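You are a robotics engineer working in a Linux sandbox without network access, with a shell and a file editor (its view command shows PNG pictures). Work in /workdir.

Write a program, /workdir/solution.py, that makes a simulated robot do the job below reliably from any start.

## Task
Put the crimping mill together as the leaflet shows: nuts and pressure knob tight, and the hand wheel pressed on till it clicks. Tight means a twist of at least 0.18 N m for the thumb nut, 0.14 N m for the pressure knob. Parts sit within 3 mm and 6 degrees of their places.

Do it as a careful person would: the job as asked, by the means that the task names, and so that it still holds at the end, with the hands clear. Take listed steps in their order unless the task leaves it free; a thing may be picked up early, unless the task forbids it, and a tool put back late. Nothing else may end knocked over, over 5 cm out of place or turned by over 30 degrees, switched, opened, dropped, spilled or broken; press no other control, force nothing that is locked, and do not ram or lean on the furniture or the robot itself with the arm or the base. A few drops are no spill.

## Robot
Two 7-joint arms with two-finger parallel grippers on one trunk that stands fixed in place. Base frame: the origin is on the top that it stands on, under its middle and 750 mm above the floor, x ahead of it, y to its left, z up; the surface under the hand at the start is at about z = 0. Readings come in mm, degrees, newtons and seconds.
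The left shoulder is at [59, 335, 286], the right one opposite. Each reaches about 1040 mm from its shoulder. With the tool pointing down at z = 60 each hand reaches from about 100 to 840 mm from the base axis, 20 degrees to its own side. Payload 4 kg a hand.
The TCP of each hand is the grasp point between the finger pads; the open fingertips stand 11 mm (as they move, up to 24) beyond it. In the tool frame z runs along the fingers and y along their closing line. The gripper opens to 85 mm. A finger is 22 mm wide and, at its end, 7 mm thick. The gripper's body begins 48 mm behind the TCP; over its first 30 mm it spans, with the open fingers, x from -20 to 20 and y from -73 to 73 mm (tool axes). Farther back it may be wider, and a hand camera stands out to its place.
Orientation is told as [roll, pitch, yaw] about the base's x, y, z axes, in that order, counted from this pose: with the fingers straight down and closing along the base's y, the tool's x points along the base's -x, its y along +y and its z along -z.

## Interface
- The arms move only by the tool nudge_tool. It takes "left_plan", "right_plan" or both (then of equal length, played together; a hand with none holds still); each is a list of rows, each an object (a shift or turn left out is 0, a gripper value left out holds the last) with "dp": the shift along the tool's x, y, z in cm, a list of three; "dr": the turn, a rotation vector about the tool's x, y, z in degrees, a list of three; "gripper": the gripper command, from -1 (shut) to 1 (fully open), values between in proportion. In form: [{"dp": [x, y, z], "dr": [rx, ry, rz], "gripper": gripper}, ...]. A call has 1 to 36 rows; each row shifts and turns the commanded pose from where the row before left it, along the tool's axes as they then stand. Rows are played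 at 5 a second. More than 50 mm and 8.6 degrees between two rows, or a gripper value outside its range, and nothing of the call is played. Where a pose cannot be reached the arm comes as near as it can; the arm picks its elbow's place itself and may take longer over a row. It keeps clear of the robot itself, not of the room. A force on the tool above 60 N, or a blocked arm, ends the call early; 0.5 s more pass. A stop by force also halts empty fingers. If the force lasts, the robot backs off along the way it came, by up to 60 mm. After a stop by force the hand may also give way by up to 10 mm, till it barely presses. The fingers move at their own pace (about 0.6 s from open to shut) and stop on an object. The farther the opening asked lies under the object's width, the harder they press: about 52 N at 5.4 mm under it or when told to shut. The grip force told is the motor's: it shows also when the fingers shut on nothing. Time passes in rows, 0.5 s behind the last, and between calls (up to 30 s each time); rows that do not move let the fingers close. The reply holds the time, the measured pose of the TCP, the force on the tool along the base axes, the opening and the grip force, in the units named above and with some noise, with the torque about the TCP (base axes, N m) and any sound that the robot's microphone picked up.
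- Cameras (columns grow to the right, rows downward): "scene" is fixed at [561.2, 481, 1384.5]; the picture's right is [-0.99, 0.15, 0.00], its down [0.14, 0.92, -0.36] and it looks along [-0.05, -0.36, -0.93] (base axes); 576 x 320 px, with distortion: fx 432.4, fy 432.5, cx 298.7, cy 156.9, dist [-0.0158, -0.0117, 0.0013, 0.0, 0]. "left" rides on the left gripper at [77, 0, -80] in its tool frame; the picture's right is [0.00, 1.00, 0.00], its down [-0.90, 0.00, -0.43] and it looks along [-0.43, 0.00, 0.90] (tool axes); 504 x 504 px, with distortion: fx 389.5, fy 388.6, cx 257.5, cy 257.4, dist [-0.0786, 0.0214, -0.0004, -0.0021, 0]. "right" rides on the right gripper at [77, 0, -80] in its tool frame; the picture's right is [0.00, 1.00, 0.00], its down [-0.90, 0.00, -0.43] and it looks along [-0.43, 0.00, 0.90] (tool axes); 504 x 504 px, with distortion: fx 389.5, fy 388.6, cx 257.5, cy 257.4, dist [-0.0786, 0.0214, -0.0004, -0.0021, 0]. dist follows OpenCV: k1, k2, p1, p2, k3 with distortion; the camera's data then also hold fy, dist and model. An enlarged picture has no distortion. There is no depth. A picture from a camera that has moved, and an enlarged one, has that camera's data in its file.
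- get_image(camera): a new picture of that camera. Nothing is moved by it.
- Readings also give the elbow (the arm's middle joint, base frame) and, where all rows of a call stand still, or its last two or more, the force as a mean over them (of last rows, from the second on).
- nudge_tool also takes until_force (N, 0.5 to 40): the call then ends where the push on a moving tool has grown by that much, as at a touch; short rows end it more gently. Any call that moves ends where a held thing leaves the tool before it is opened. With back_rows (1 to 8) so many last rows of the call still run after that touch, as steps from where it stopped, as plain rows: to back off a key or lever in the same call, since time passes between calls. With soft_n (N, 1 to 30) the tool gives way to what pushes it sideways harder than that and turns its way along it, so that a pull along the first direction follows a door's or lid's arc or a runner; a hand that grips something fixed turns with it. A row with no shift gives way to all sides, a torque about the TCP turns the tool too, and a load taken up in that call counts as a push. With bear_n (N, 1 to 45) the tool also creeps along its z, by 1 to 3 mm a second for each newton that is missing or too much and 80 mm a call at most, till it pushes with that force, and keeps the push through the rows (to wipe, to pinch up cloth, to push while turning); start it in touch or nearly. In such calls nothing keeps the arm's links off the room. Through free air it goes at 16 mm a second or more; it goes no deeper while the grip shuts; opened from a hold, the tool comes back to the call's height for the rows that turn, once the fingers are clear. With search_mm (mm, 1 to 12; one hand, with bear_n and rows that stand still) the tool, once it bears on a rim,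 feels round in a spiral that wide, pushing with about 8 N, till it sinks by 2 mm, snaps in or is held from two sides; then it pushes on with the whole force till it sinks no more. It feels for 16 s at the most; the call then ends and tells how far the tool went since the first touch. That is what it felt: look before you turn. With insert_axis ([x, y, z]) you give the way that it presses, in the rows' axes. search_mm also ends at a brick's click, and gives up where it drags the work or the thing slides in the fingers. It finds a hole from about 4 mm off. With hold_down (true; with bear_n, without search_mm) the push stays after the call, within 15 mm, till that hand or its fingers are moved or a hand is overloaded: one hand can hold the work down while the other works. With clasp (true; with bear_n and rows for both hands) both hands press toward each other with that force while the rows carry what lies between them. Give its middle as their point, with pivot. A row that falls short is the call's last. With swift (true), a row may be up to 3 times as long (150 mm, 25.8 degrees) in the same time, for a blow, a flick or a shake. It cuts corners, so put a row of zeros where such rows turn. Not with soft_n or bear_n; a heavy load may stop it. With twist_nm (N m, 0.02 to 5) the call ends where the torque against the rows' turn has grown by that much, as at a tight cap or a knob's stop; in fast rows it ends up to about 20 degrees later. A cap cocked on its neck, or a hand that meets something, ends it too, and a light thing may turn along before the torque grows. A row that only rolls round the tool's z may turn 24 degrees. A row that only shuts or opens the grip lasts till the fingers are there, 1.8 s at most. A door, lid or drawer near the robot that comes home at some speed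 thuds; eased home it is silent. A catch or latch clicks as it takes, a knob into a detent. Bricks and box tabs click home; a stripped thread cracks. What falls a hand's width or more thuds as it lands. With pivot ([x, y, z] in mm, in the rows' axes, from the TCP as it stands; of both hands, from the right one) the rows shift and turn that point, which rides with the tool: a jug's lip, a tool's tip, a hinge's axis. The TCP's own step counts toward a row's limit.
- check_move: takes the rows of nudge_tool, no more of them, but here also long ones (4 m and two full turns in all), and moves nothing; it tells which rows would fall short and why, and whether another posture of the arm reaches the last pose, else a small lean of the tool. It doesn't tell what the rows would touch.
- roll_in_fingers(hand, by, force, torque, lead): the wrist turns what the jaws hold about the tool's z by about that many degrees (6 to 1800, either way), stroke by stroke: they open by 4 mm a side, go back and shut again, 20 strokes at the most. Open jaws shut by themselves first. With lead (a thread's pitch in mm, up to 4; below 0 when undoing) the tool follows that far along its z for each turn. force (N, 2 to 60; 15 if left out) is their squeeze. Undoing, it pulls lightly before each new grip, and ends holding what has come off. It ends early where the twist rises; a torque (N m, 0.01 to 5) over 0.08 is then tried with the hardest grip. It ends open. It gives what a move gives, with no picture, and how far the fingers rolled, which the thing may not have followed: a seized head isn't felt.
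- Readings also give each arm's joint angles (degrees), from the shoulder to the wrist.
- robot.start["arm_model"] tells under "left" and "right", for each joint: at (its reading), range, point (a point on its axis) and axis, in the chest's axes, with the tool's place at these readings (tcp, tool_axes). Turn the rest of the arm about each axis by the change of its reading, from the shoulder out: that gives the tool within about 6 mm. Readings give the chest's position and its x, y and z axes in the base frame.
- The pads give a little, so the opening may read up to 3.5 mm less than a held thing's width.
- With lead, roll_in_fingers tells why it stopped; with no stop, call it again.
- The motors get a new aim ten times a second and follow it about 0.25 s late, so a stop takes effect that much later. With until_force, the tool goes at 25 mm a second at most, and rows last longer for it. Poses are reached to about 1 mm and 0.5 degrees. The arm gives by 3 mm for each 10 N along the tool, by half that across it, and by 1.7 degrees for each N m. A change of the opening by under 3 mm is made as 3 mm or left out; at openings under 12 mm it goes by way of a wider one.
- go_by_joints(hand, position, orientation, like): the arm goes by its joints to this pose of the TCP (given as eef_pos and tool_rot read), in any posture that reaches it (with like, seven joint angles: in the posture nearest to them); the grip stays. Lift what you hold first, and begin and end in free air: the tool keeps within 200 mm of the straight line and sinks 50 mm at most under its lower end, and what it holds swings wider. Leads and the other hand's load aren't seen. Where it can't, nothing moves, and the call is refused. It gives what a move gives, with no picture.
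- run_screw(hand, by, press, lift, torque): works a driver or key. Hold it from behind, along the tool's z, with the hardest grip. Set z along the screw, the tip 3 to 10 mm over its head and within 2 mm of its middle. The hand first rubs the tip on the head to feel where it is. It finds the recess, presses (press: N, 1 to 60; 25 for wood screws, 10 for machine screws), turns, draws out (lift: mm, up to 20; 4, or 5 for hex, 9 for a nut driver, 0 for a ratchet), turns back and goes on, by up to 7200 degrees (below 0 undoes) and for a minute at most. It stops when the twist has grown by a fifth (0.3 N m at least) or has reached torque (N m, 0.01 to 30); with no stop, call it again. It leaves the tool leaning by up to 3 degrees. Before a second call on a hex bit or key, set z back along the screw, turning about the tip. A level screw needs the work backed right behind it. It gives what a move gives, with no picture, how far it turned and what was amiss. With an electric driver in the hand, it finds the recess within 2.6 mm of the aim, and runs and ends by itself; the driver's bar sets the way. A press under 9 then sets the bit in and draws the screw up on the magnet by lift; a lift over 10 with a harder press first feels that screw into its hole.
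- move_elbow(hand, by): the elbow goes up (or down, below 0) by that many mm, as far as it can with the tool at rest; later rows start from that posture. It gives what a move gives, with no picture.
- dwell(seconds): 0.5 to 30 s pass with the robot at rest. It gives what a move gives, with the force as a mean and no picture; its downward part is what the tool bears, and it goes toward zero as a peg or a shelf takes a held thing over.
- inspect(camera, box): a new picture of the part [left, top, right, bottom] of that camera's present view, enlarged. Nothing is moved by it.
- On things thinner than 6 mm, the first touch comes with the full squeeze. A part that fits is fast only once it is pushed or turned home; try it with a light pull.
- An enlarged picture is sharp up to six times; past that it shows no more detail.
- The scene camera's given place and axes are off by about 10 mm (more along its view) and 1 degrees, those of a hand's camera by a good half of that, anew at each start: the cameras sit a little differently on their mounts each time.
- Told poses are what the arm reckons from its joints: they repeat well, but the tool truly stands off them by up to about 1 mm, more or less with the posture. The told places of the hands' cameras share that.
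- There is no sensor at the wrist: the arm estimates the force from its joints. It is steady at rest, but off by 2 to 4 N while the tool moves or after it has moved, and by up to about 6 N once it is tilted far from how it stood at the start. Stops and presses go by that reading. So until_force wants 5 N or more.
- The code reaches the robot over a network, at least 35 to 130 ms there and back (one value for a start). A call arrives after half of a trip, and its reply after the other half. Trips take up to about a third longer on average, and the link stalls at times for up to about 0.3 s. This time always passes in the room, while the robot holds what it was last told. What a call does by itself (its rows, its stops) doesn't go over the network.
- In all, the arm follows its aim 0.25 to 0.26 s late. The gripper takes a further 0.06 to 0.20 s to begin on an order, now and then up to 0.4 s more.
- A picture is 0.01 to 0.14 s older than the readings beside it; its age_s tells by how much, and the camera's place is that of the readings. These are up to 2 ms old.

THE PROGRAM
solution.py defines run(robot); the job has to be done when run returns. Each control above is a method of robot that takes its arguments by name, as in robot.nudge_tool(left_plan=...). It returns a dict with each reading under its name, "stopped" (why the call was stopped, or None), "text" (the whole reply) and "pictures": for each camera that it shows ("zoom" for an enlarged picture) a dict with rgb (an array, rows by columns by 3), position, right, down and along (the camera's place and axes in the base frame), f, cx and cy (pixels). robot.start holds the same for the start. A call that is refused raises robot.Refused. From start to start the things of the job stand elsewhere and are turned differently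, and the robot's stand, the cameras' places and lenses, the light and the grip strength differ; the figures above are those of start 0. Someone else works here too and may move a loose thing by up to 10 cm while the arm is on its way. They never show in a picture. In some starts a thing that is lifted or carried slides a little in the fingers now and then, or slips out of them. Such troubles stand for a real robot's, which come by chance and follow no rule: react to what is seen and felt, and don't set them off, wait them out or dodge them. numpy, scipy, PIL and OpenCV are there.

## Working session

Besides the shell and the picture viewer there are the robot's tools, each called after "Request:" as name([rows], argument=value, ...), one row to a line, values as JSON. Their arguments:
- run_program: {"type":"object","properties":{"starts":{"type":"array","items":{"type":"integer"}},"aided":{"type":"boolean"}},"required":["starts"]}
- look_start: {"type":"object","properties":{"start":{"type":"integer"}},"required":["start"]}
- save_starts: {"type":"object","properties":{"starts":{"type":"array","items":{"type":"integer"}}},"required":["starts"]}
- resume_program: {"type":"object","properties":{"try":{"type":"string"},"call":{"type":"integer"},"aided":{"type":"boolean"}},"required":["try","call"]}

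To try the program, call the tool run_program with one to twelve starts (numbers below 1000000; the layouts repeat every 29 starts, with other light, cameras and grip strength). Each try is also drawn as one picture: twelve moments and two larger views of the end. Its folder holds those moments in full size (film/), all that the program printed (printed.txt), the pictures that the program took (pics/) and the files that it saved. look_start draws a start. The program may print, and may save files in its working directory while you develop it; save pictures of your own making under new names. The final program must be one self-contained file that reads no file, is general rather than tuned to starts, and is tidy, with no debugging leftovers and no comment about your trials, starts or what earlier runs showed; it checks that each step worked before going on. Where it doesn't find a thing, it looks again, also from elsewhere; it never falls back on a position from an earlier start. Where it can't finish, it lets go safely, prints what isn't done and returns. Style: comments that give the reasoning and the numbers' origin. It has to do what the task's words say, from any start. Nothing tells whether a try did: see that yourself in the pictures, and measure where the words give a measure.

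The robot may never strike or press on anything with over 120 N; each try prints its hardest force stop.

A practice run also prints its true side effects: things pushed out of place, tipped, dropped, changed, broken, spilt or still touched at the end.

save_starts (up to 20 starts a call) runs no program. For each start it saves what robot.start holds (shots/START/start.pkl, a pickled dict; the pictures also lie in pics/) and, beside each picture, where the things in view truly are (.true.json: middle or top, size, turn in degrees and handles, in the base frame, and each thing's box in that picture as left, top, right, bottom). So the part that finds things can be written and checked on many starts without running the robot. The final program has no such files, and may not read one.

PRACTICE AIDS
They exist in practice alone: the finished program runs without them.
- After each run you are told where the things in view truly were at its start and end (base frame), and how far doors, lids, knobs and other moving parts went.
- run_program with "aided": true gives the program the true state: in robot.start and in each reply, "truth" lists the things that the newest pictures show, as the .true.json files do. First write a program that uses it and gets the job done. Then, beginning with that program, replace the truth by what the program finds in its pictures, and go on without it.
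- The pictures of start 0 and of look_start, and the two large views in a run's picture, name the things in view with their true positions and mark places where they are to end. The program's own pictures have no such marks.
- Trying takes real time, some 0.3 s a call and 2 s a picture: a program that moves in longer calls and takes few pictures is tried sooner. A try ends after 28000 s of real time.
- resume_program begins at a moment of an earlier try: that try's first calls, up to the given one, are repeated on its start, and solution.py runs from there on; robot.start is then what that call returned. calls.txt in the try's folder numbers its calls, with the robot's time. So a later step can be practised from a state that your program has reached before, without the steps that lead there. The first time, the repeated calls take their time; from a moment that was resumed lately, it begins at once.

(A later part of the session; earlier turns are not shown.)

```bash
cd /workdir/dev; cat m7_job.py
```

```text
# ---------------------------------------------------------------- the job
HOVER = 5.0     # mm before a part would engage, where it is lined up by sight
SEATED = 2.4    # mm within which a part has to be seen at its seat: the task's 3 less what sight may be off by
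EASY = 6.0      # a plan that costs more has a shallow grip or a joint near its end, so a way round is weighed too
DETOUR = 3.0    # what it costs to set a part down and take it afresh
ASTRIDE = 34    # mm between the fingers as they press on the wheel's face, which leaves each 5.8 mm of it
MISHAP = 1.5    # what it adds to a hand's or a grip's cost that it has gone wrong, so that another is tried


class Job(Room):
    def __init__(self, robot):
        super().__init__(robot)
        self.mishaps = []       # the hand and the tool's pose of each grip that went wrong with the part now due
        self.cranks = []        # the turns of the wheel that leave its crank out of the way of the fingers that press it on

    # -------- planning
    def free_seats(self, kind):
        taken = [thing.seat[:3, 3] for thing in self.fitted() if thing.kind is kind]
        return [seat for seat in kind.seats if all(np.linalg.norm(seat[:3, 3] - place) > 10 for place in taken)]

    def seat_targets(self, kind, frame):
        twins = self.cranks if kind is WHEEL else kind.twins
        return [(frame @ seat @ twin, seat @ twin) for seat in self.free_seats(kind) for twin in twins]

    def spot_targets(self, kind, relief):
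        """For each way that a part can rest, its poses at three roomy places, each as the list of its twins.

        These are sought between the things that stand on the table, since there it is sure to be.
        """
        feet = np.vstack([carry(thing.pose, thing.kind.shape.skin) for thing in (self.frame, self.leaflet, *self.trays)])
        free = np.zeros(Relief.SIZE, np.uint8)
        cv2.fillConvexPoly(free, cv2.convexHull(Relief.cells(feet[feet[:, 2] < 20])[:, ::-1].astype(np.int32)), 1)
        free &= relief.grown[0] < TRAY_FLOOR + 2.5
        room = cv2.distanceTransform(free, cv2.DIST_L2, 3)[::5, ::5]
        places = (5 * np.argwhere(room > kind.radius + 4) + Relief.CORNER).astype(float)
        from_frame = np.linalg.norm(places - self.frame.middle[:2], axis=1)
        worth = np.minimum(room[room > kind.radius + 4], kind.radius + 45) - from_frame / 8
        spots = []
        for place in places[np.argsort(-worth)]:
            if len(spots) < 3 and all(np.linalg.norm(place - spot) > 100 for spot in spots):
                spots.append(place)
        return [[[(shift(*spot, self.floor_at((*spot, 0))) @ turn(EZ, yaw) @ rest @ twin, None) for twin in kind.twins]
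                 for spot in spots for yaw in range(0, kind.period(rest), 30)] for rest in kind.rests]

    def grips(self, kind, pose, relief):
        return [(faces, grip, cost + self.distrust(pose @ grip)) for faces, grip, cost in grips_on(kind, pose, relief)]

    def distrust(self, tool):
        return MISHAP * sum(apart(tool, other)[1] < 25 for _, other in self.mishaps)

    def hand_costs(self, extra=0.0):
        return {hand: extra + MISHAP * sum(hand is other for other, _ in self.mishaps) for hand in self.hands}

    def direct_plan(self, kind, pose, grips, relief):
        hands = {hand: cost + np.linalg.norm(hand.pose[:2, 3] - pose[:2, 3]) / 600 for hand, cost in self.hand_costs().items()}
        return cheapest(plans_for(kind, pose, grips, self.seat_targets(kind, self.frame.pose), hands, relief))

    def sequel_cost(self, kind, pose, spots, relief):
        """What it costs to get a part on from a pose: to its seat, or else a better way up, which counts as not easy."""
        grips, hands = self.grips(kind, pose, relief), self.hand_costs(DETOUR + EASY)
        plan = self.direct_plan(kind, pose, grips, relief)
        if plan:
            return plan.cost
        for rest, alike in zip(kind.rests, spots):
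            better = kind.handicap(rest) < kind.handicap(pose) - 2
            plan = better and cheapest(plans_for(kind, pose, grips, sum(alike, []), hands, relief))
            if plan:
                return plan.cost + kind.handicap(rest)
        return None

    def plan(self, thing):
        """How to bring a part to its seat, or else to a place from where that is easier; None if there is no way."""
        kind, pose, relief = thing.kind, self.grounded(thing.kind, thing.pose), self.relief(thing)
        grips, hands = self.grips(kind, pose, relief), self.hand_costs(DETOUR)
        best = self.direct_plan(kind, pose, grips, relief)
        # What could roll away or topple is set down only if nothing else will do.
        if best and (best.cost < EASY + 4 * thing.set_down or kind.round_about is not None and kind is not NUT):
            return best
        spots, ways = self.spot_targets(kind, relief), []
        for rest, alike in zip(kind.rests, spots):
            plans = filter(None, (cheapest(plans_for(kind, pose, grips, twins, hands, relief)) for twins in alike))
            # Of the handicap, a third at the least has to be paid later, in the tool's tilt or in another detour.
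            ways += sorted(((plan.cost + kind.handicap(rest) / 3, plan) for plan in plans), key=lambda way: way[0])[:10]
        for bound, plan in sorted(ways, key=lambda way: way[0]):
            if best and bound > best.cost:
                break
            sequel, gain = self.sequel_cost(kind, plan.target, spots, relief), kind.handicap(pose) - kind.handicap(plan.target)
            # With no way on from there, the part must at least come to lie a better way up, or once lie more freely.
            if sequel is not None or gain > (2 if thing.set_down else -2):
                plan.cost += (35 + kind.handicap(plan.target) if sequel is None else sequel) + 12 * thing.set_down * (gain < 2)
                best = plan if not best or plan.cost < best.cost else best
        return best

    def holding_pose(self, holder, frame, other_arm):
        """Where a hand holds the mill down, on the yoke's far end, clear of the other arm's points: (cost, pose)."""
        poses = frame @ shift(-55, -15, YOKE_TOP + 3) @ pointing_down(12, 24) @ shift(0, 0, -finger_tip(0))
        along = poses[:, :3, :3].transpose(0, 2, 1) @ frame[:3, 0]
        gaps = np.array([np.linalg.norm(holder.links(pose)[:, None] - other_arm, axis=2).min() for pose in poses])
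        # Best with the camera and the lean away from the other hand, and the fingers' wide side along the yoke.
        costs = (holder.strain(poses) + beyond(-gaps, -240, -135) + 0.04 * tilt_of(poses) - 3 * along[:, 2]
                 + 0.5 * (1 + along[:, 0]) + beyond(np.abs(along[:, 1]), 0.2, 0.7))
        return costs.min(), poses[costs.argmin()]

    def pressing_plan(self, frame, wheel, relief):
        """How to press on the wheel at this pose: (cost, the hand that presses, its pose, the other hand's pose).

        Held by its rim, the wheel slides in the pads from about 30 N, and the click may take more. So the edges of
        both finger tips bear on its face, astride of the crank, and the hand leans out till its wrist can give 40 N.
        """
        face, way = upright(frame[:3, 1], EZ, carry(wheel, 6 * EX)), frame[:3, 0]
        tip = shift(11, 0, finger_tip(ASTRIDE)) @ FINGERS_DOWN
        poses = np.array([face @ turn(EX, aside) @ turn(EY, lean) @ tip @ half
                          for aside in range(-40, 41, 10) for lean in range(20, 61, 8) for half in HALF_TURN])
        lifts = np.array([relief.lift(carry(pose, hand_shape(ASTRIDE).skin), 2) for pose in poses])
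        crank = 15 * np.abs(poses[:, :3, 1] @ wheel[:3, 2]) + 4.6       # how far it reaches toward a finger
        common = beyond(lifts, -12, -4) + beyond(crank, 11, ASTRIDE / 2 - 1) + [self.distrust(pose) for pose in poses]
        options = []
        for hand, extra in self.hand_costs().items():
            costs = (common + extra + np.maximum(hand.strain(poses), hand.strain(shift(25 * way) @ poses))
                     + 20 * beyond(hand.torque(poses, 40 * way), 6, 15))
            for n in np.argsort(costs)[:6]:
                cost, holding = self.holding_pose(self.other(hand), frame, hand.links(poses[n]))
                options.append((costs[n] + cost, hand, poses[n], holding))
        return min(options, key=lambda option: option[0])

    def choose_front(self):
        """The frame is the same from both ends, so the wheel is given the end and the turns that are easiest to fit."""
        wheel, seat, options = self.find(WHEEL)[0], WHEEL.seats[0], []
        for frame in (self.frame.pose @ twin for twin in FRAME.twins):
            mill = [Thing(kind, frame @ seat) for kind in (YOKE, NUT, KNOB) for seat in kind.seats]
            relief = Relief([self.stand, self.leaflet, self.frame, *self.trays, *mill])
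            grips = grips_on(WHEEL, wheel.pose, relief)
            pressing = [self.pressing_plan(frame, frame @ seat @ twin, relief)[0] for twin in WHEEL.twins[:12]] * 2
            for twin, cost in zip(WHEEL.twins, pressing):
                target = frame @ seat @ twin, seat @ twin
                plan = cheapest(plans_for(WHEEL, wheel.pose, grips, [target], self.hand_costs(), relief))
                cranks = [twin for twin, other in zip(WHEEL.twins, pressing) if other <= cost + 1]
                options.append((cost + (plan.cost if plan else 2 * EASY + DETOUR), frame, cranks))
        _, frame, self.cranks = min(options, key=lambda option: option[0])
        self.move_frame(frame)

    # -------- taking
    def find(self, kind):
        if self.missing(kind):
            self.seek(kind)
        return self.loose(kind)

    def close_views(self, thing, plan):
        """Two close views of a part. If there is room, the second is from where the plan's fingers will come down."""
        hand, views = plan.hand if plan else self.hand_for(thing.middle), []
        self.make_way_for(hand)
        for pose in self.poses_over_grip(hand, thing, plan.grip) if plan else [None, None]:
            if pose is None:
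                self.go_over(hand, thing.middle, 220, unlike=views and views[0])
            else:
                hand.travel(pose, self.relief())
            views.append(hand.look(thing.middle, 2 * thing.kind.radius + 40))
        return views

    def poses_over_grip(self, hand, thing, grip):
        """A pose of the tool beside the way down to a grip and one on it; None for one from where the part won't show."""
        ready, relief = shift(0, 0, 45) @ thing.pose @ grip, self.relief()
        # With the tool 60 mm back the camera is right over the part, which gives 25 degrees between the two sights.
        sides = [shift(0, 0, 10) @ ready @ shift(x, y, 0) for x, y in ((-60, 0), (-30, 50), (-30, -50), (50, 0))]
        for pose in (next((pose for pose in sides if np.isfinite(hand.strain(pose))), ready), ready):
            lift = max(0, relief.lift(carry(pose, hand.outline()), 12) + 12)
            pose = shift(0, 0, lift) @ pose
            yield None if lift > 100 or behind_stand(thing.middle, pose[None])[0] else pose

    def examine(self, thing, plan):
        """Takes a part's pose afresh, and returns the plan that suits it then, or None."""
        for _ in range(3):
            score, pose = read_part(self.close_views(thing, plan), thing.kind, thing.middle, self.floor_at(thing.middle),
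                                    self.around(thing), [thing.pose])
            if score < SURE - 0.07:
                if not plan:    # what keeps the fingers off may hide it, too
                    return None
                thing.lost = True
                raise Trouble(f"the {thing.kind.name} isn't seen where it lay")
            # Where sight and floor disagree, the higher one is believed, so that the finger tips touch nothing.
            thing.pose, looked = max(pose, self.grounded(thing.kind, pose), key=lambda pose: pose[2, 3]), plan and plan.hand
            plan = self.plan(thing)
            if (plan and plan.hand) is looked:
                return plan
        raise Trouble(f"no grip is found for the {thing.kind.name}")

    def drag_free(self, thing):
        """Drags a part that can't be gripped to where it has more room, with the shut fingers on its top."""
        relief, points = self.relief(thing), carry(thing.pose, thing.kind.shape.skin)
        tops = points[points[:, 2] > points[:, 2].max() - 1.5]
        places = np.vstack([tops.mean(0), tops[::len(tops) // 12 + 1]])
        tools = np.array([shift(place) @ pointing_down(15, 30) @ shift(0, 0, -finger_tip(0)) for place in places])
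        awkward = 0.05 * tilt_of(tools) + np.linalg.norm(places - places[0], axis=1)[:, None] / thing.kind.radius
        tools, fingers = tools.reshape(-1, 4, 4), hand_shape(0).skin
        costs = np.array([hand.strain(tools) + awkward.ravel() + extra for hand, extra in self.hand_costs().items()])

        def out_of_grasp(step):
            pose = shift(step) @ thing.pose
            grips = np.reshape([pose @ grip for _, grip, _ in grips_on(thing.kind, pose, relief)], (-1, 4, 4))
            return all(np.isinf(hand.strain(grips)).all() for hand in self.hands)

        for step in sorted(roomier_steps(points, relief, self.frame.middle), key=out_of_grasp):
            for h, n in zip(*np.unravel_index(np.argsort(costs, axis=None)[:np.isfinite(costs).sum()], costs.shape)):
                hand, tool = self.hands[h], tools[n]
                if all(relief.lift(carry(shift(share * step) @ tool, fingers), 2) < -1 for share in (0, 1, 0.5)):
                    self.make_way_for(hand)
                    self.mishaps.append((hand, tool))
                    hand.open_to(0)
                    hand.travel(shift(0, 0, 12) @ tool, self.relief())
                    thing.lost = not hand.glide(shift(0, 0, -6) @ tool, 3, until_force=6)
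                    if not thing.lost:
                        hand.glide(shift(step) @ hand.aim, 3, bear_n=6)
                        hand.ease(EZ)
                        thing.pose = shift(step) @ thing.pose
                    hand.glide(shift(0, 0, 30) @ hand.aim, 10)
                    self.lift_clear(hand)
                    return
        thing.lost = True
        raise Trouble(f"the {thing.kind.name} can be neither gripped nor dragged free")

    def way_up(self, thing, tool, opening):
        """Poses from the tool's at a part to one from where the opened hand is free to go any way."""
        out = way_out(thing.kind, thing.pose, tool, opening)
        out = tool if out is None else out
        lift = self.relief().lift(carry(out, hand_shape(round(opening)).skin), 4) + 10
        return [tool, out, raised(out, max(lift, 35))]

    def close_on(self, hand, thing, faces, grip):
        """Grips a part."""
        goal, out, above = self.way_up(thing, thing.pose @ grip, faces.width + APPROACH_SLACK)
        hand.open_to(faces.width + APPROACH_SLACK)
        hand.travel(above, self.relief())
        if hand.follow(steps_between(above, out, 5) + steps_between(out, goal, 5), until_force=8):
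< truncated lines 234-371 >
...self.relief().lift(fingers) + TIP_GAP, 0, kind.drop)
            before, goal = (self.tool_for(hand, shift(aside) @ seat, short) for short in (kind.entry + 2, drop))
            hand.follow([before] + steps_between(before, goal, 4), until_force=8)
            # A chamfer needs a push to centre the part. The frame slides from 16 N sideways.
            for push in (10, 14, 18) if kind.way[2] else (10,):
                if (hand.pose - goal)[:3, 3] @ way > 1.2 + 1.2 * kind.tight:
                    hand.glide(goal, 2, until_force=push)
            # A part that has slid in the fingers unseen is home a little sooner; sight tells once it is let go.
            short = (hand.pose - goal)[:3, 3] @ way
            if short < max(3.0, 1.2 + 1.2 * kind.tight):
                return
            self.back_out(hand, seat)
        raise Trouble(f"the {kind.name} stops {short:.1f} mm short of its seat")

    def back_out(self, hand, seat):
        """Draws the load off its seat, too lightly to move the mill; returns why the robot stopped, or None."""
        kind, way = hand.load.kind, self.frame.pose[:3, :3] @ hand.load.kind.way
        out = (carry(hand.aim @ hand.load_pose, kind.middle) - carry(self.frame.pose @ seat, kind.middle)) @ way
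        return hand.glide(shift(way * max(kind.entry + HOVER + 6 - out, 5)) @ hand.aim, 5, until_force=12)

    def seat_under(self, thing):
        """The free seat that a part lies in or right before, turned as the part is; None if there is none."""
        kind, targets = thing.kind, self.seat_targets(thing.kind, self.frame.pose)
        for target, seat in sorted(targets, key=lambda entry: apart(entry[0], thing.pose)[1]):
            off = (thing.middle - carry(target, kind.middle)) @ self.frame.pose[:3, :3]
            if -8 < off @ kind.way < kind.entry + 30 and np.linalg.norm(np.cross(off, kind.way)) < 10:
                return seat
        return None

    def sight_seat(self, hand, thing, seat, allowed=SEATED):
        """Whether a part that was let go at its seat sits within the allowed mm of it; its pose is taken afresh."""
        kind, views = thing.kind, []
        for convincing in (0.8, 0.7, SURE):     # a fair match from one side alone may be that of a wrong pose
            if views:   # posts hide what lies between them, except from the outer side
                outward = unit(self.frame.pose[:3, :2] @ seat[:2, 3])
                self.go_over(hand, carry(self.frame.pose @ seat, kind.middle), 200, -0.8 * outward - EZ, views[-1])
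            thing.pose, thing.lost = self.frame.pose @ seat, False
            views += [hand.look(), hand.look(thing.middle, 2 * kind.radius + 25)]
            if not self.sight_frame(views[-2:]):
                self.find_frame()
                views = [hand.look()]
            home, others = self.frame.pose @ seat, self.around(thing)
            starts = [self.frame.pose @ shift(kind.way * short) @ seat for short in np.arange(0, kind.entry + 4, 3)]
            starts += [home @ twin for twin in kind.twins[1:] if kind is WHEEL]     # its crank may have swung round
            starts += [home @ shift(3 * side * EX) for side in SIDES if kind.round_about == 0]      # a roller has end play
            starts += [shift(0, 0, 3) @ home @ turn(axis, side * np.degrees(3 / kind.radius))       # caught at one end
                       for axis in (EX, EY) for side in SIDES if not kind.thread]
            fits = [fit_edges(kind.shape, start, views, 3, (0.7, 0.7, 1.5, 3, 3, 1.5), others) for start in starts]
            merits = np.array([merit(fit, kind, views, others, whole=False) * (fit.count > 40) for fit in fits])
            # From above a height shows only faintly, so of two that match about as well the lower one is believed.
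            best = np.argmax(merits - 0.015 * np.array([min(apart(home, fit.pose)[0], 6) for fit in fits]))
            thing.pose, (distance, angle) = fits[best].pose, apart(home, fits[best].pose)
            if kind.round_about is not None:
                angle = angle_between(home[:3, kind.round_about], thing.pose[:3, kind.round_about])
            if merits[best] > convincing and distance < allowed and angle < 4:
                return True
        thing.lost = merits[best] < SURE - 0.07
        return False

    # -------- threads and the wheel
    def frame_shift(self, hand):
        """The move from where the frame was thought to stand to where this hand sees it; the arms differ by up to 2 mm."""
        before = self.frame.pose
        if not self.sight_frame([hand.look()]):
            raise Trouble("the mill isn't seen where it stood")
        return self.frame.pose @ inverse(before)

    def take_along_axis(self, thing, seat):
        """Grips a nut or knob that stands on its thread so that the wrist can turn it; returns the hand."""
        home = self.frame.pose @ seat
        thing.pose = shift(0, 0, np.clip(thing.pose[2, 3] - home[2, 3], 0, thing.kind.tight)) @ home
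        grips, hands = self.grips(thing.kind, thing.pose, self.relief(thing)), self.hand_costs()
        options = [(cost + extra + hand.strain(thing.pose @ grip) + np.linalg.norm(hand.pose[:3, 3] - thing.middle) / 400,
                    hand, faces, grip) for faces, grip, cost in grips for hand, extra in hands.items()
                   if hand.can_screw(thing.pose @ grip)]
        if not options:
            raise Trouble(f"no grip is found that can turn the {thing.kind.name}")
        _, hand, faces, grip = min(options, key=lambda option: option[0])
        self.mishaps.append((hand, thing.pose @ grip))      # if it comes to another round, this grip has gone wrong
        self.make_way_for(hand)
        hand.travel(shift(0, 0, 45) @ thing.pose @ grip, self.relief())
        thing.pose = self.frame_shift(hand) @ thing.pose
        self.close_on(hand, thing, faces, grip)
        return hand

    def turn_down(self, hand, seat):
        """Turns the nut or knob in the fingers down its thread; returns whether the twist rose to what it is to get."""
        kind, (pitch, twist) = hand.load.kind, hand.load.kind.thread
        place, lowest = hand.pose[:3, 3], self.tool_for(hand, seat, 0)[2, 3]
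        # The first half turn is made in one grip and under a light push, so that the thread takes.
        hand.nudge([{}] * 4 + [{"dr": [0, 0, 20]}] * 8, bear_n=6, twist_nm=twist)
        for turns in np.arange(1.5, kind.tight / pitch + 4):
            stopped = self.link.call("roll_in_fingers", hand=hand.side, by=360, force=15, torque=twist, lead=pitch)["stopped"]
            hand.aim = hand.pose
            if stopped:
                return "rose to the torque" in stopped
            # Each stroke begins where the last one ended, so the tool creeps off the axis unless it is set back.
            hand.glide(upright(hand.aim[:3, 1], -EZ, (*place[:2], max(place[2] - turns * pitch, lowest))), 4, until_force=8)
        return False

    def screw_down(self, thing, seat):
        """Makes a nut or knob tight that stands on its thread. From here on it is never lifted: the mill would come too."""
        hand = next((hand for hand in self.hands if hand.load), None)
        # The grip that brought it is kept only if it is on the axis, and so deep that the pads won't ride off.
        if hand and not (hand.can_screw(hand.pose) and np.linalg.norm(hand.load_pose[:2, 3]) < 1.2
                         and hand.faces.hold(inverse(hand.load_pose)) > 0.75):
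            self.let_go(hand)
        for _ in range(5):
            try:
                hand = hand if hand and hand.load else self.take_along_axis(thing, seat)
                try:
                    tight = self.turn_down(hand, seat)
                finally:
                    if hand.load:
                        self.let_go(hand)
                if self.sight_seat(hand, thing, seat, 2.0) and tight:
                    return
                raise Trouble(f"the {thing.kind.name} isn't both seen on its seat and felt to be tight")
            except Trouble as trouble:
                if thing.lost:
                    raise
                print(f"Trying again: {trouble}.")
                self.find_frame()
        raise Impasse(f"the {thing.kind.name} doesn't come tight on its seat")

    def hold_down(self, holder, pose, force):
        """Sets the shut fingers on the yoke at this pose, and presses till they feel this force."""
        holder.open_to(6)
        holder.travel(shift(0, 0, 8) @ pose, self.relief())
        holder.glide(shift(0, 0, -6) @ pose, 3, until_force=6)
        for _ in range(12):     # the arm gives by about 0.6 mm for each N
            lacking = force - holder.reading("wrist_force")
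            if np.linalg.norm(lacking) < 4 or holder.push(-lacking * min(0.5, 4 / np.linalg.norm(lacking)))["stopped"]:
                break
        if holder.reading("wrist_force")[2] < force[2] / 2:
            raise Trouble("the mill can't be held down")

    def press_on(self, thing):
        """Presses the wheel till it clicks. The mill slides from 16 N, so the other hand holds it down and against that."""
        cost, hand, pose, holding = self.pressing_plan(self.frame.pose, thing.pose, self.relief(thing))
        if not np.isfinite(cost):
            raise Trouble("no way is found to press on the hand wheel")
        holder, way = self.other(hand), self.frame.pose[:3, 0]
        self.mishaps.append((hand, pose))       # if it comes to another round, this pose has gone wrong
        self.make_way_for(hand)
        hand.open_to(ASTRIDE)
        hand.travel(shift(25 * way) @ pose, self.relief())      # from here the fingers are clear of the crank's 16 mm
        pose = self.frame_shift(hand) @ pose
        hand.glide(shift(20 * way) @ pose, 5)
        try:
            # A stop at a touch takes the strain off both arms, so the wheel is touched before the mill is held down.
            hand.glide(shift(-4 * way) @ pose, 3, until_force=8)
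            self.hold_down(holder, holding, 30 * EZ - 7 * way)
            touch = hand.pose
            for _ in range(14):     # each push adds 3 to 8 N; a push fit takes 45 at most
                slipping = apart(hand.pose, touch)[0] > 5 or holder.reading("wrist_force")[2] < 12
                if self.link.clicked or slipping or hand.reading("wrist_force") @ way > 47 or hand.push(-4 * way)["stopped"]:
                    break
        finally:
            hand.ease(way)
            hand.glide(shift(25 * way) @ pose, 8)
            holder.ease(unit(30 * EZ - 7 * way))
            holder.glide(shift(0, 0, 50) @ holder.aim, 15)
            holder.go_home(self.relief())
            self.lift_clear(hand)
        if not self.link.clicked:
            raise Trouble("the hand wheel doesn't click")

    def crank_in_the_way(self, thing):
        return thing.kind is WHEEL and not self.link.clicked and np.isinf(
            self.pressing_plan(self.frame.pose, thing.pose, self.relief(thing))[0])

    # -------- the steps
    def found_at_seat(self, kind):
        """A part that was let go or slipped out over its seat may be in it, or stand on its thread: (thing, seat)."""
        for thing in self.loose(kind) + self.lost(kind)[-1:] * bool(self.missing(kind)):
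            seat = self.seat_under(thing)
            if seat is not None:
                hand = self.hand_for(thing.middle)
                self.go_over(hand, thing.middle, 200)
                if self.sight_seat(hand, thing, seat, SEATED + kind.tight * 1.8) and not self.crank_in_the_way(thing):
                    return thing, seat
        return None

    def bring(self, kind):
        """Brings a part into its seat: (thing, seat). On the way it may be set down, to be turned over or come nearer."""
        for _ in range(6):
            thing, plan = min(((thing, self.plan(thing)) for thing in self.find(kind)),
                              key=lambda entry: entry[1].cost if entry[1] else np.inf)
            attempt = plan and (plan.hand, thing.pose @ plan.grip)
            try:
                plan = self.examine(thing, plan)
                if not plan:
                    self.drag_free(thing)
                    continue
                attempt = plan.hand, thing.pose @ plan.grip
                self.take(thing, plan)
                if plan.seat is not None:
                    self.put_in(plan.hand, plan.seat)
                    return thing, plan.seat
                self.set_down(plan.hand, plan.target)
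                thing.set_down += 1
            except Trouble:
                self.mishaps += [attempt] if attempt else []
                raise
        raise Trouble(f"the {kind.name} doesn't come to lie so that it can be fitted")

    def put_in(self, hand, seat):
        thing = hand.load
        self.link.clicked = False
        self.insert(hand, seat)
        if not thing.kind.thread:
            self.let_go(hand)
            if not self.sight_seat(hand, thing, seat, SEATED + thing.kind.tight):
                raise Trouble(f"the {thing.kind.name} isn't seen in its seat")

    def fit(self, kind):
        found = self.found_at_seat(kind)
        if not found and self.missing(kind):
            self.seek(kind)
            found = self.found_at_seat(kind)
        thing, seat = found or self.bring(kind)
        if kind.thread:
            self.screw_down(thing, seat)
        if kind is WHEEL and not self.link.clicked:
            self.press_on(thing)
        thing.seat, thing.pose, self.mishaps = seat, self.frame.pose @ seat, []

    def empty_hands(self):
        for hand in self.hands:
            hand.aim = hand.pose
            if hand.load:
                with contextlib.suppress(Trouble):
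                    self.put_back(hand)
            if hand.load:
                self.let_go(hand)
            self.lift_clear(hand)

    def persist(self, step, *arguments):
        """Does a step; after a trouble the hands are emptied, the frame is looked for, and it is begun afresh."""
        for attempt in range(9):
            try:
                if attempt:
                    self.empty_hands()
                    for hand in self.hands * (attempt > 1):     # a second trouble may come from an arm's posture
                        hand.go_home(self.relief())
                    self.find_frame()
                return step(*arguments)
            except Exception as trouble:    # a fit or a plan that breaks down on odd readings gets a new try as well
                if isinstance(trouble, Impasse) or attempt == 8:
                    raise
                print(f"Trying again: {trouble}.")

    def assemble(self):
        self.persist(self.survey)
        self.persist(self.choose_front)
        for kind in PARTS:
            while self.free_seats(kind):
                self.persist(self.fit, kind)

    def withdraw(self):
        self.empty_hands()
        for hand in self.hands:
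            hand.go_home(self.relief())
```

```bash
cd /workdir/dev; sed -n 228,384p m7_job.py
```

```text
    def close_on(self, hand, thing, faces, grip):
        """Grips a part."""
        goal, out, above = self.way_up(thing, thing.pose @ grip, faces.width + APPROACH_SLACK)
        hand.open_to(faces.width + APPROACH_SLACK)
        hand.travel(above, self.relief())
        if hand.follow(steps_between(above, out, 5) + steps_between(out, goal, 5), until_force=8):
            if apart(hand.pose, goal)[0] > 3:
                hand.follow([out] * int(hand.pose[2, 3] < out[2, 3]) + steps_between(out, above, 20))
                raise Trouble(f"the fingers met something on their way down to the {thing.kind.name}")
            hand.glide(shift(0, 0, TIP_GAP) @ hand.aim)
        hand.open_to(0)
        width = hand.opening
        if not max(faces.width - 4.5, 1) < width < faces.width + 2:
            hand.open_to(max(width, faces.width) + APPROACH_SLACK)
            hand.follow([out] + steps_between(out, above, 20))
            raise Trouble(f"the fingers shut to {width:.1f} mm on the {thing.kind.name}, which is {faces.width} mm wide")
        # The pads centre the part and square it with themselves.
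        held = inverse(hand.pose) @ thing.pose
        axes = held @ faces.axes
        held = turned_about(held, swing(axes[:3, 1], np.sign(axes[1, 1]) * EY), axes[:3, 3])
        hand.load, hand.faces = thing, faces
        hand.taken = hand.load_pose = shift(0, -axes[1, 3], 0) @ held

    def take(self, thing, plan):
        """Grips a part and lifts it; one that was left in its seat is drawn out the way that it went in."""
        hand, seat = plan.hand, self.seat_under(thing)
        self.close_on(hand, thing, plan.faces, plan.grip)
        if seat is None:
            hand.glide(raised(hand.aim, 40), 8)
        elif self.back_out(hand, seat):
            self.let_go(hand)
            raise Trouble(f"the {thing.kind.name} doesn't come free of the mill")

    def match_load(self, hand):
        """New views of the part in the fingers, its Fit in the tool's axes, and whether that means that it has slid."""
        thing, shape = hand.load, hand.load.kind.shape
        views = [hand.look(carry(hand.pose @ hand.load_pose, shape.middle), 2 * shape.radius + 25), hand.look()]
        tool, pads = views[0].tool, inverse(hand.taken)
        pads[:3, 3] = hand.faces.axes[:3, 3]
        others, expected = self.around(thing, tool @ hand.load_pose), tool @ hand.taken
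        # The pads leave it free only to slide and turn between them, and it does so only now and then.
        firm = information_about(pads, (0.4, 0.3, 0.6, 0.5, 1.0, 0.5))
        free = information_about(pads, (4.0, 0.3, 5.0, 0.5, 10.0, 0.5))
        best = fit_edges(shape, tool @ hand.load_pose, views, 3, firm, others, expected)
        slides = [*itertools.product((0,), (0, 3, 6), (0, -8, 8, -18, 18)), *itertools.product((-6, -3, 3, 6), (0, 4), (0,))]
        starts = [shift(aside * np.cross(rising(tool), tool[:3, 1]) - down * rising(tool)) @ expected @ pads @ turn(EY, angle)
                  @ inverse(pads) for aside, down, angle in slides[:None if best.support < 0.85 else 1]]
        other = max((fit_edges(shape, start, views, 3, free, others, expected) for start in starts), key=lambda fit: fit.support)
        slid = other.support > max(best.support + 0.08, 0.45)
        best = other if slid else best
        return views, Fit(inverse(tool) @ best.pose, best.support), slid

    def sight_load(self, hand):
        """Takes afresh how the part sits in the fingers. Returns the views, or None if they don't show the part."""
        views, fit, slid = self.match_load(hand)
        if slid or fit.support < 0.4:
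            # Edges behind the part can pass for its own, so it is matched once more against another background.
            here = hand.aim
            hand.glide(shift(0, 0, 14) @ here, 7)
            views, fit, slid = self.match_load(hand)
            hand.glide(here, 7)
        if fit.support < 0.4:
            return None
        hand.load_pose, hand.taken = fit.pose, fit.pose if slid else hand.taken
        return views

    # -------- letting go
    def lift_clear(self, hand):
        """Rises till the fingers have room to open fully."""
        lift = self.relief().lift(carry(hand.aim, hand_shape(85).skin), 4) + 10
        if lift > 0:
            hand.glide(shift(0, 0, max(lift, 30)) @ hand.aim, 10)
        hand.open_to(85)

    def let_go(self, hand):
        thing, hand.load = hand.load, None
        thing.pose = hand.pose @ hand.load_pose
        opening = max(hand.opening, hand.faces.width + RELEASE_SLACK)
        hand.open_to(opening)
        here, out, above = self.way_up(thing, hand.aim, opening)
        hand.follow(steps_between(here, out, 10) + steps_between(out, above, 10))
        self.lift_clear(hand)

    def set_down(self, hand, target):
        hand.travel(shift(0, 0, 25) @ target @ inverse(hand.load_pose), self.relief())
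        self.sight_load(hand)
        goal = target @ inverse(hand.load_pose)
        hand.follow(steps_between(hand.aim, shift(0, 0, 15) @ goal, 8) + steps_between(
            shift(0, 0, 15) @ goal, shift(0, 0, -2) @ goal, 3), until_force=6)
        self.let_go(hand)

    def put_back(self, hand):
        """Sets the load down where it was taken, or at a free place if that was on the frame."""
        thing = hand.load
        targets = [thing.pose]
        if np.linalg.norm(thing.middle - self.frame.middle) < FRAME.radius:
            spots = sum(self.spot_targets(thing.kind, self.relief()), [])
            targets = [pose for twins in spots for pose, _ in twins] or targets
        tools = np.array(targets) @ inverse(hand.load_pose)
        self.set_down(hand, targets[np.argmin(hand.strain(tools) + 0.1 * tilt_of(tools))])

    # -------- seating
    def tool_for(self, hand, seat, short):
        """The tool's pose that holds its load so many mm short of the seat."""
        return self.frame.pose @ shift(hand.load.kind.way * short) @ seat @ inverse(hand.load_pose)

    def line_up(self, hand, seat):
        """Brings the load before its seat and corrects by sight, with the load and the frame in the same pictures."""
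        kind, near = hand.load.kind, False
        # The frame may have been moved, so it is looked at before the load goes down beside its posts.
        hover = self.tool_for(hand, seat, kind.entry + HOVER + 6)
        rise = STUD_TOP + 10 - carry(hover, hand.outline())[:, 2].min()
        if rise > 25 and apart(hand.pose, hover)[0] > 20 and np.isfinite(hand.strain(shift(0, 0, rise) @ hover)):
            hand.travel(shift(0, 0, rise) @ hover, self.relief())
            if not self.sight_frame([hand.look()]):
                self.find_frame()
        for _ in range(6):
            if not near:
                hand.travel(self.tool_for(hand, seat, kind.entry + HOVER + 6), self.relief())
            views = self.sight_load(hand)
            if not views:
                raise Trouble(f"the {kind.name} isn't seen in the fingers as it was taken")
            near = self.sight_frame(views)
            if not near:
                self.find_frame()
                continue
            goal = self.tool_for(hand, seat, kind.entry + HOVER)
            distance, angle = apart(hand.pose, goal)
            if distance < 1.2 and angle < 1:
                return
            hand.glide(goal, 8)
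        if not near:
            raise Trouble(f"the frame isn't seen beside the {kind.name}")

    def insert(self, hand, seat):
        """Brings the load as far into its seat as it goes freely. Where it catches, it is tried a little aside."""
        kind, way = hand.load.kind, self.frame.pose[:3, :3] @ hand.load.kind.way
        # The pads fix it along their closing line. Between them it may have slid, and toward the camera that hardly shows.
        between_pads = unit(np.cross(kind.way, (seat @ inverse(hand.load_pose))[:3, 1]))
        steps = between_pads, 0.9 * np.cross(between_pads, kind.way), 2.2 * between_pads
        for aside in [ORIGIN] * 2 + [side * step for step in steps for side in SIDES]:
            self.line_up(hand, seat)
            fingers = carry(self.tool_for(hand, seat, 0), finger_sweep(hand.faces.width, RELEASE_SLACK))
            drop = np.clip(self.relief().lift(fingers) + TIP_GAP, 0, kind.drop)
            before, goal = (self.tool_for(hand, shift(aside) @ seat, short) for short in (kind.entry + 2, drop))
            hand.follow([before] + steps_between(before, goal, 4), until_force=8)
            # A chamfer needs a push to centre the part. The frame slides from 16 N sideways.
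            for push in (10, 14, 18) if kind.way[2] else (10,):
                if (hand.pose - goal)[:3, 3] @ way > 1.2 + 1.2 * kind.tight:
                    hand.glide(goal, 2, until_force=push)
            # A part that has slid in the fingers unseen is home a little sooner; sight tells once it is let go.
            short = (hand.pose - goal)[:3, 3] @ way
            if short < max(3.0, 1.2 + 1.2 * kind.tight):
                return
            self.back_out(hand, seat)
        raise Trouble(f"the {kind.name} stops {short:.1f} mm short of its seat")
```

```bash
cd /workdir/dev; grep -n -i -B2 -A14 'wheel' m1_parts.py | sed -n 1,80p; cat m2_fit.py
```

```text
1-# ---------------------------------------------------------------- the kit
2-# All sizes were measured on the parts with the hand cameras. A part's own axes are those that it has in the
3:# finished mill: x along the rollers toward the hand wheel, y from the feed table to the delivery table, z up.
4-ORIGIN = np.zeros(3)
5-SIDES = (-1, 1)
6-BASE_TOP, SILL_TOP, TABLE_TOP, POST_TOP, YOKE_TOP, STUD_TOP = 14.0, 22.0, 47.0, 90.0, 98.0, 110.6
7-BASE_HALF, TRAY_HALF, TRAY_FLOOR = (75, 80), (133, 153), 5.0
8-STUDS = ((60, -20), (-60, 20))
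9-LEAFLET_LEAN, TALLEST = 60.0, 270.0     # the leaflet is the tallest thing; till it is found, the hands stay above that
10-
11-
12-def frame_shape():
13-    shape = Shape(2.37)
14-    shape.box(-75, 75, -80, 80, 2, BASE_TOP)
15-    for sx, sy in itertools.product(SIDES, SIDES):
16-        shape.slot(36 * sx, 52 * sy, BASE_TOP, 2.25, 17.3, 1.2)
17-        # A post, with a chamfer of 1.5 x 2 mm on the three sides that lead a bearing in.
--
130-
131-
132:def wheel_shape():
133-    shape = Shape(1.13, rough=0.55)
134-    shape.rod(ORIGIN, 0, -6, 6, 22.8)
135-    shape.arc(6 * EX, 0, 4.24)
136-    shape.arc(-6 * EX, 0, 5.3)
137-    shape.rod(15 * EZ, 0, 6, 22, 4.6, rims=(0, 1))
138-    return shape
139-
140-
141-def tray_shape(fixtures):
142-    """A tray of 269 x 309 mm with its wooden fixtures (x, y, half sizes, top)."""
143-    shape = Shape(5.0, rough=0.8, backdrop=True)
144-    shape.box(-133, 133, -153, 153, 0, 5, edges=False)
145-    for side in SIDES:
146-        shape.box(128 * side, 134.5 * side, -153, 153, 0, 10, edges=False)
--
327-KNOB = Kind("pressure knob", knob_shape(), "black", all_round(EZ), [Faces(EY, 33.6, (0, 0, 28.4), (3, 0, 6), 66)],
328-            [shift(0, 0, 88.2)], entry=9.8, round_about=2, stored=[shift(0, 0, 8.6)], tight=5.6, thread=(1.25, 0.31))
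329:WHEEL = Kind("hand wheel", wheel_shape(), "pale", all_round(EX), [Faces(EY, 45.6, ORIGIN, (6, 0, 3), 72)],
330-             [shift(85, 0, 34.05)], entry=12.0, round_about=0, way=EX,
331-             stored=[shift(0, 0, z) @ crank for z in (30, 22.8) for crank in all_round(EX)[::2]], black=(9, 23), tight=2.0)
332:WHEEL.rests = [rest for rest in WHEEL.rests if abs(rest[2, 1]) < 0.2]       # propped on its crank askew, it rolls on
333-# The leaflet's steps 2 to 13, in its order.
334:PARTS = (FEED, DELIVERY, GUIDE, LOW, LOWER, MIDDLE, UPPER, TOP, BAR, YOKE, NUT, KNOB, WHEEL)
335-
336-ROLLER_TRAY = Kind("roller tray", tray_shape([(-100, -70, 12, 50, 13)] + [
337-    (x, y, 3, 14, 28) for x in (-40, 80) for y in (45, 112)]), "grey", HALF_TURN[:1])
338-YOKE_TRAY = Kind("yoke tray", tray_shape([(-85, 75, 3, 70, 14), (-5, 75, 3, 70, 14), (85, 25, 15, 15, 19),
339-                                          (75, 100, 14, 22, 16)]), "grey", HALF_TURN[:1])
340-BARE_TRAY = Kind("tray", tray_shape([]), "grey", HALF_TURN)
341-STAND = Kind("robot's stand", stand_shape(), "pale", HALF_TURN[:1])
342-LEAFLET = Kind("leaflet", leaflet_shape(), "pale", HALF_TURN[:1])
343-
344-
345-class Thing:
346-    """One thing in the room; seat is its pose in the frame's axes once it has been fitted there."""
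347-
348-    def __init__(self, kind, pose):
# ---------------------------------------------------------------- matching shapes to pictures
class View:
    """An undistorted picture, the pose of its camera (x right, y down, z along) and what blocks its sight."""

    def __init__(self, rgb, focal, centre, camera, blockers=()):
        self.rgb, self.focal, self.centre = rgb, focal, np.array(centre, float)
        self.camera, self.blockers = camera, list(blockers)
        self.size = np.array(rgb.shape[1::-1])
        # The root lifts the edges within black parts to the strength of those within pale ones.
        self.levels = [cv2.GaussianBlur(16 * np.sqrt(rgb.astype(np.float32) + 10), (0, 0), 0.9)]

    def white(self):
        """The colour of the table: that of the brighter ones among the pixels that have little colour."""
        pixels = self.rgb[::4, ::4].reshape(-1, 3).astype(np.float32)
        order = np.argsort(pixels.min(1) - 0.5 * np.ptp(pixels, axis=1))
        return np.median(pixels[order[-len(order) // 5:]], axis=0) + 1

    def level(self, n):
        while len(self.levels) <= n:
            self.levels.append(cv2.GaussianBlur(self.levels[-1], (0, 0), 0.8 * 2 ** (len(self.levels) - 1) * 1.7))
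        return self.levels[n]

    def project(self, points):
        local = carry(inverse(self.camera), points)
        return self.focal * local[..., :2] / np.maximum(local[..., 2:], 1.0) + self.centre

    def ray(self, pixels):
        pixels = np.asarray(pixels, float)
        local = np.concatenate([(pixels - self.centre) / self.focal, np.ones(pixels.shape[:-1] + (1,))], -1)
        return local @ self.camera[:3, :3].T

    def on_plane(self, pixels, height):
        ray, eye = self.ray(pixels), self.camera[:3, 3]
        return eye + ray * (height - eye[2]) / np.minimum(ray[..., 2:], -1e-3)

    def scale_at(self, point):
        """Pixels for each mm at this point."""
        return self.focal / max(carry(inverse(self.camera), point)[2], 1.0)

    def shows(self, points, others=(), border=4):
        pixels = self.project(points)
        seen = ((pixels > border) & (pixels < self.size - border)).all(1)
        for shape, pose in [*self.blockers, *others]:
            back = inverse(pose)
            seen[seen] = shape.entry(carry(back, self.camera[:3, 3]), carry(back, points[seen]), 0.4) >= 1
        return seen

    def uncovered(self, others, floor):
        """A mask that is 0 where the hand shows, or what of the others rises above the floor."""
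        mask = np.ones(self.rgb.shape[:2], np.uint8)
        for shape, pose in [*self.blockers, *others]:
            for corners in shape.corners * (not shape.backdrop):
                corners = carry(pose, corners)
                if corners[:, 2].max() > floor + 2:
                    cv2.fillConvexPoly(mask, cv2.convexHull(np.rint(self.project(corners)).astype(np.int32)), 0)
        return mask

    def edges_of(self, shape, pose, others=()):
        """The shape's edge points that this view shows (own axes) and the edges' normals in the picture."""
        points, tangents = shape.edges_from(carry(inverse(pose), self.camera[:3, 3]))
        seen = self.shows(carry(pose, points), others)
        points, tangents = points[seen], tangents[seen]
        along = unit(self.project(carry(pose, points + 0.1 * tangents)) - self.project(carry(pose, points)))
        return points, np.c_[-along[:, 1], along[:, 0]]

    def steps_across(self, pixels, normals, reach):
        """The four strongest steps in colour within reach px across each edge point: (offsets, strengths)."""
        level = int(np.clip(np.log2(reach / 6), 0, 3))
        stride, count = 2.0 ** level, int(np.ceil(reach / 2 ** level)) + 2
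        offsets = np.arange(-count, count + 1) * stride
        line = pixels[:, None] + offsets[None, :, None] * normals[:, None]
        along = np.c_[normals[:, 1], -normals[:, 0]][:, None] * stride
        profile = sum(cv2.remap(self.level(level), (line + k * along).astype(np.float32), None, cv2.INTER_LINEAR,
                                borderMode=cv2.BORDER_REPLICATE) for k in (-1.5, 0, 1.5)) / 3
        slope = np.linalg.norm(profile[:, 2:] - profile[:, :-2], axis=2) / 2
        before, here, after = slope[:, :-2], slope[:, 1:-1], slope[:, 2:]
        strength = np.where((here >= before) & (here > after), here, 0)
        place = offsets[2:-2] + stride * np.clip((after - before) / (2 * (2 * here - before - after) + 1e-6), -1, 1)
        best = np.argsort(-strength, axis=1)[:, :4]
        return np.take_along_axis(place, best, 1), np.take_along_axis(strength, best, 1)


FAINT, PLAIN = 1.2, 6.0     # slopes of the lifted picture: what grain gives, and what a plain edge gives at least


class Fit:
    """A pose that was matched; support is the share of the edges in view that lie on a step in colour.

    In it, edges count less than by their number where many run the same way.
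    """

    def __init__(self, pose, support=0.0, count=0, information=None):
        self.pose, self.support, self.count, self.information = pose, support, count, information


def fit_edges(shape, pose, views, reach, spread, others=(), expected=None):
    """Moves the shape till its edges lie on the pictures' edges, from within reach mm.

    spread is how far the pose may well lie from the expected one: mm and degrees, in that pose's axes,
    or a 6 x 6 information matrix. A seventh unknown lets the shape swell or shrink by some 0.2 mm, as rounded
    edges and glare make it seem to; else that would pass for a change of its distance.
    """
    expected = pose if expected is None else expected
    prior = np.eye(7) / 0.2 ** 2
    prior[:6, :6] = spread if np.ndim(spread) == 2 else np.diag(1 / np.square(np.array(spread, float)))
    scales = [view.scale_at(pose[:3, 3]) for view in views]
    reaches = [reach]
    while reaches[-1] > max(3 / max(scales), 2.5 * shape.rough):
        reaches.append(reaches[-1] / 2)
    swell = 0.0
    for reach in reaches + reaches[-1:]:
        found = []
        for view, scale in zip(views, scales):
            points, normals = view.edges_of(shape, pose, others)
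            if len(points):
                outward = (points - shape.middle) / shape.radius
                pixels, window = view.project(carry(pose, points + swell * outward)), max(reach * scale, 2.5)
                found.append((view, points, outward, normals, pixels, window, *view.steps_across(pixels, normals, window)))
        if not found:
            return Fit(pose)
        for _ in range(3):
            information, pull, agreeing, shares = np.zeros((7, 7)), np.zeros(7), [], []
            for view, points, outward, normals, pixels, window, places, strengths in found:
                to_camera = inverse(view.camera) @ pose
                local = carry(to_camera, points + swell * outward)
                now = view.focal * local[:, :2] / local[:, 2:] + view.centre
                misses = places - ((now - pixels) * normals).sum(1)[:, None]
                # Steps beyond the plain strength count a little more, so that an outline wins over its shadow.
                sure = np.clip((strengths - FAINT) / (PLAIN - FAINT), 0, 1)
                liking = sure * np.maximum(strengths / PLAIN, 1) ** 0.3 * np.exp(-2 * (misses / window) ** 2)
                pick = np.arange(len(points)), liking.argmax(1)
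                miss = misses[pick]
                weight = sure[pick] / (1 + (miss / (0.3 * window)) ** 2) ** 2
                # Neighbouring points share their errors, so each counts as if it were 0.5 windows off.
                weight /= (0.5 * window) ** 2
                push = np.c_[normals, -(normals * local[:, :2]).sum(1) / local[:, 2]] * view.focal / local[:, 2:]
                push = push @ to_camera[:3, :3]
                slopes = np.c_[push, np.cross(points, push) * np.pi / 180, (push * outward).sum(1)]
                information += slopes.T @ (slopes * weight[:, None])
                pull += slopes.T @ (weight * miss)
                allowed = max(1.2, shape.rough * view.focal / local[:, 2].mean())
                agreeing.append((np.sqrt(sure) * (np.abs(misses) < allowed)).max(1))
                ways = np.rint(np.arctan2(*normals.T) * 6 / np.pi).astype(int) % 6
                shares.append(np.maximum(np.bincount(ways)[ways], 12) ** -0.5)
            step = np.linalg.solve(information + prior, pull - prior @ np.r_[twist_of(inverse(expected) @ pose), swell])
            pose, swell = pose @ small_move(step[:6]), swell + step[6]
    agreeing = np.concatenate(agreeing)
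    return Fit(pose, np.average(agreeing, weights=np.concatenate(shares)), len(agreeing), information[:6, :6])


def settle(shape, pose, views, reach, spread, others=(), expected=None, enough=0.8):
    """fit_edges, begun again from beside its result while that helps, since edges side by side pass for one another."""
    expected = pose if expected is None else expected
    best = fit_edges(shape, pose, views, reach, spread, others, expected)
    while best.support < enough:
        tries = [fit_edges(shape, best.pose @ shift(0.75 * reach * side * axis), views, reach, spread, others, expected)
                 for axis in np.eye(3) for side in SIDES]
        better = max(tries, key=lambda fit: fit.support)
        if better.support < best.support + 0.02:
            break
        best = better
    return best
```

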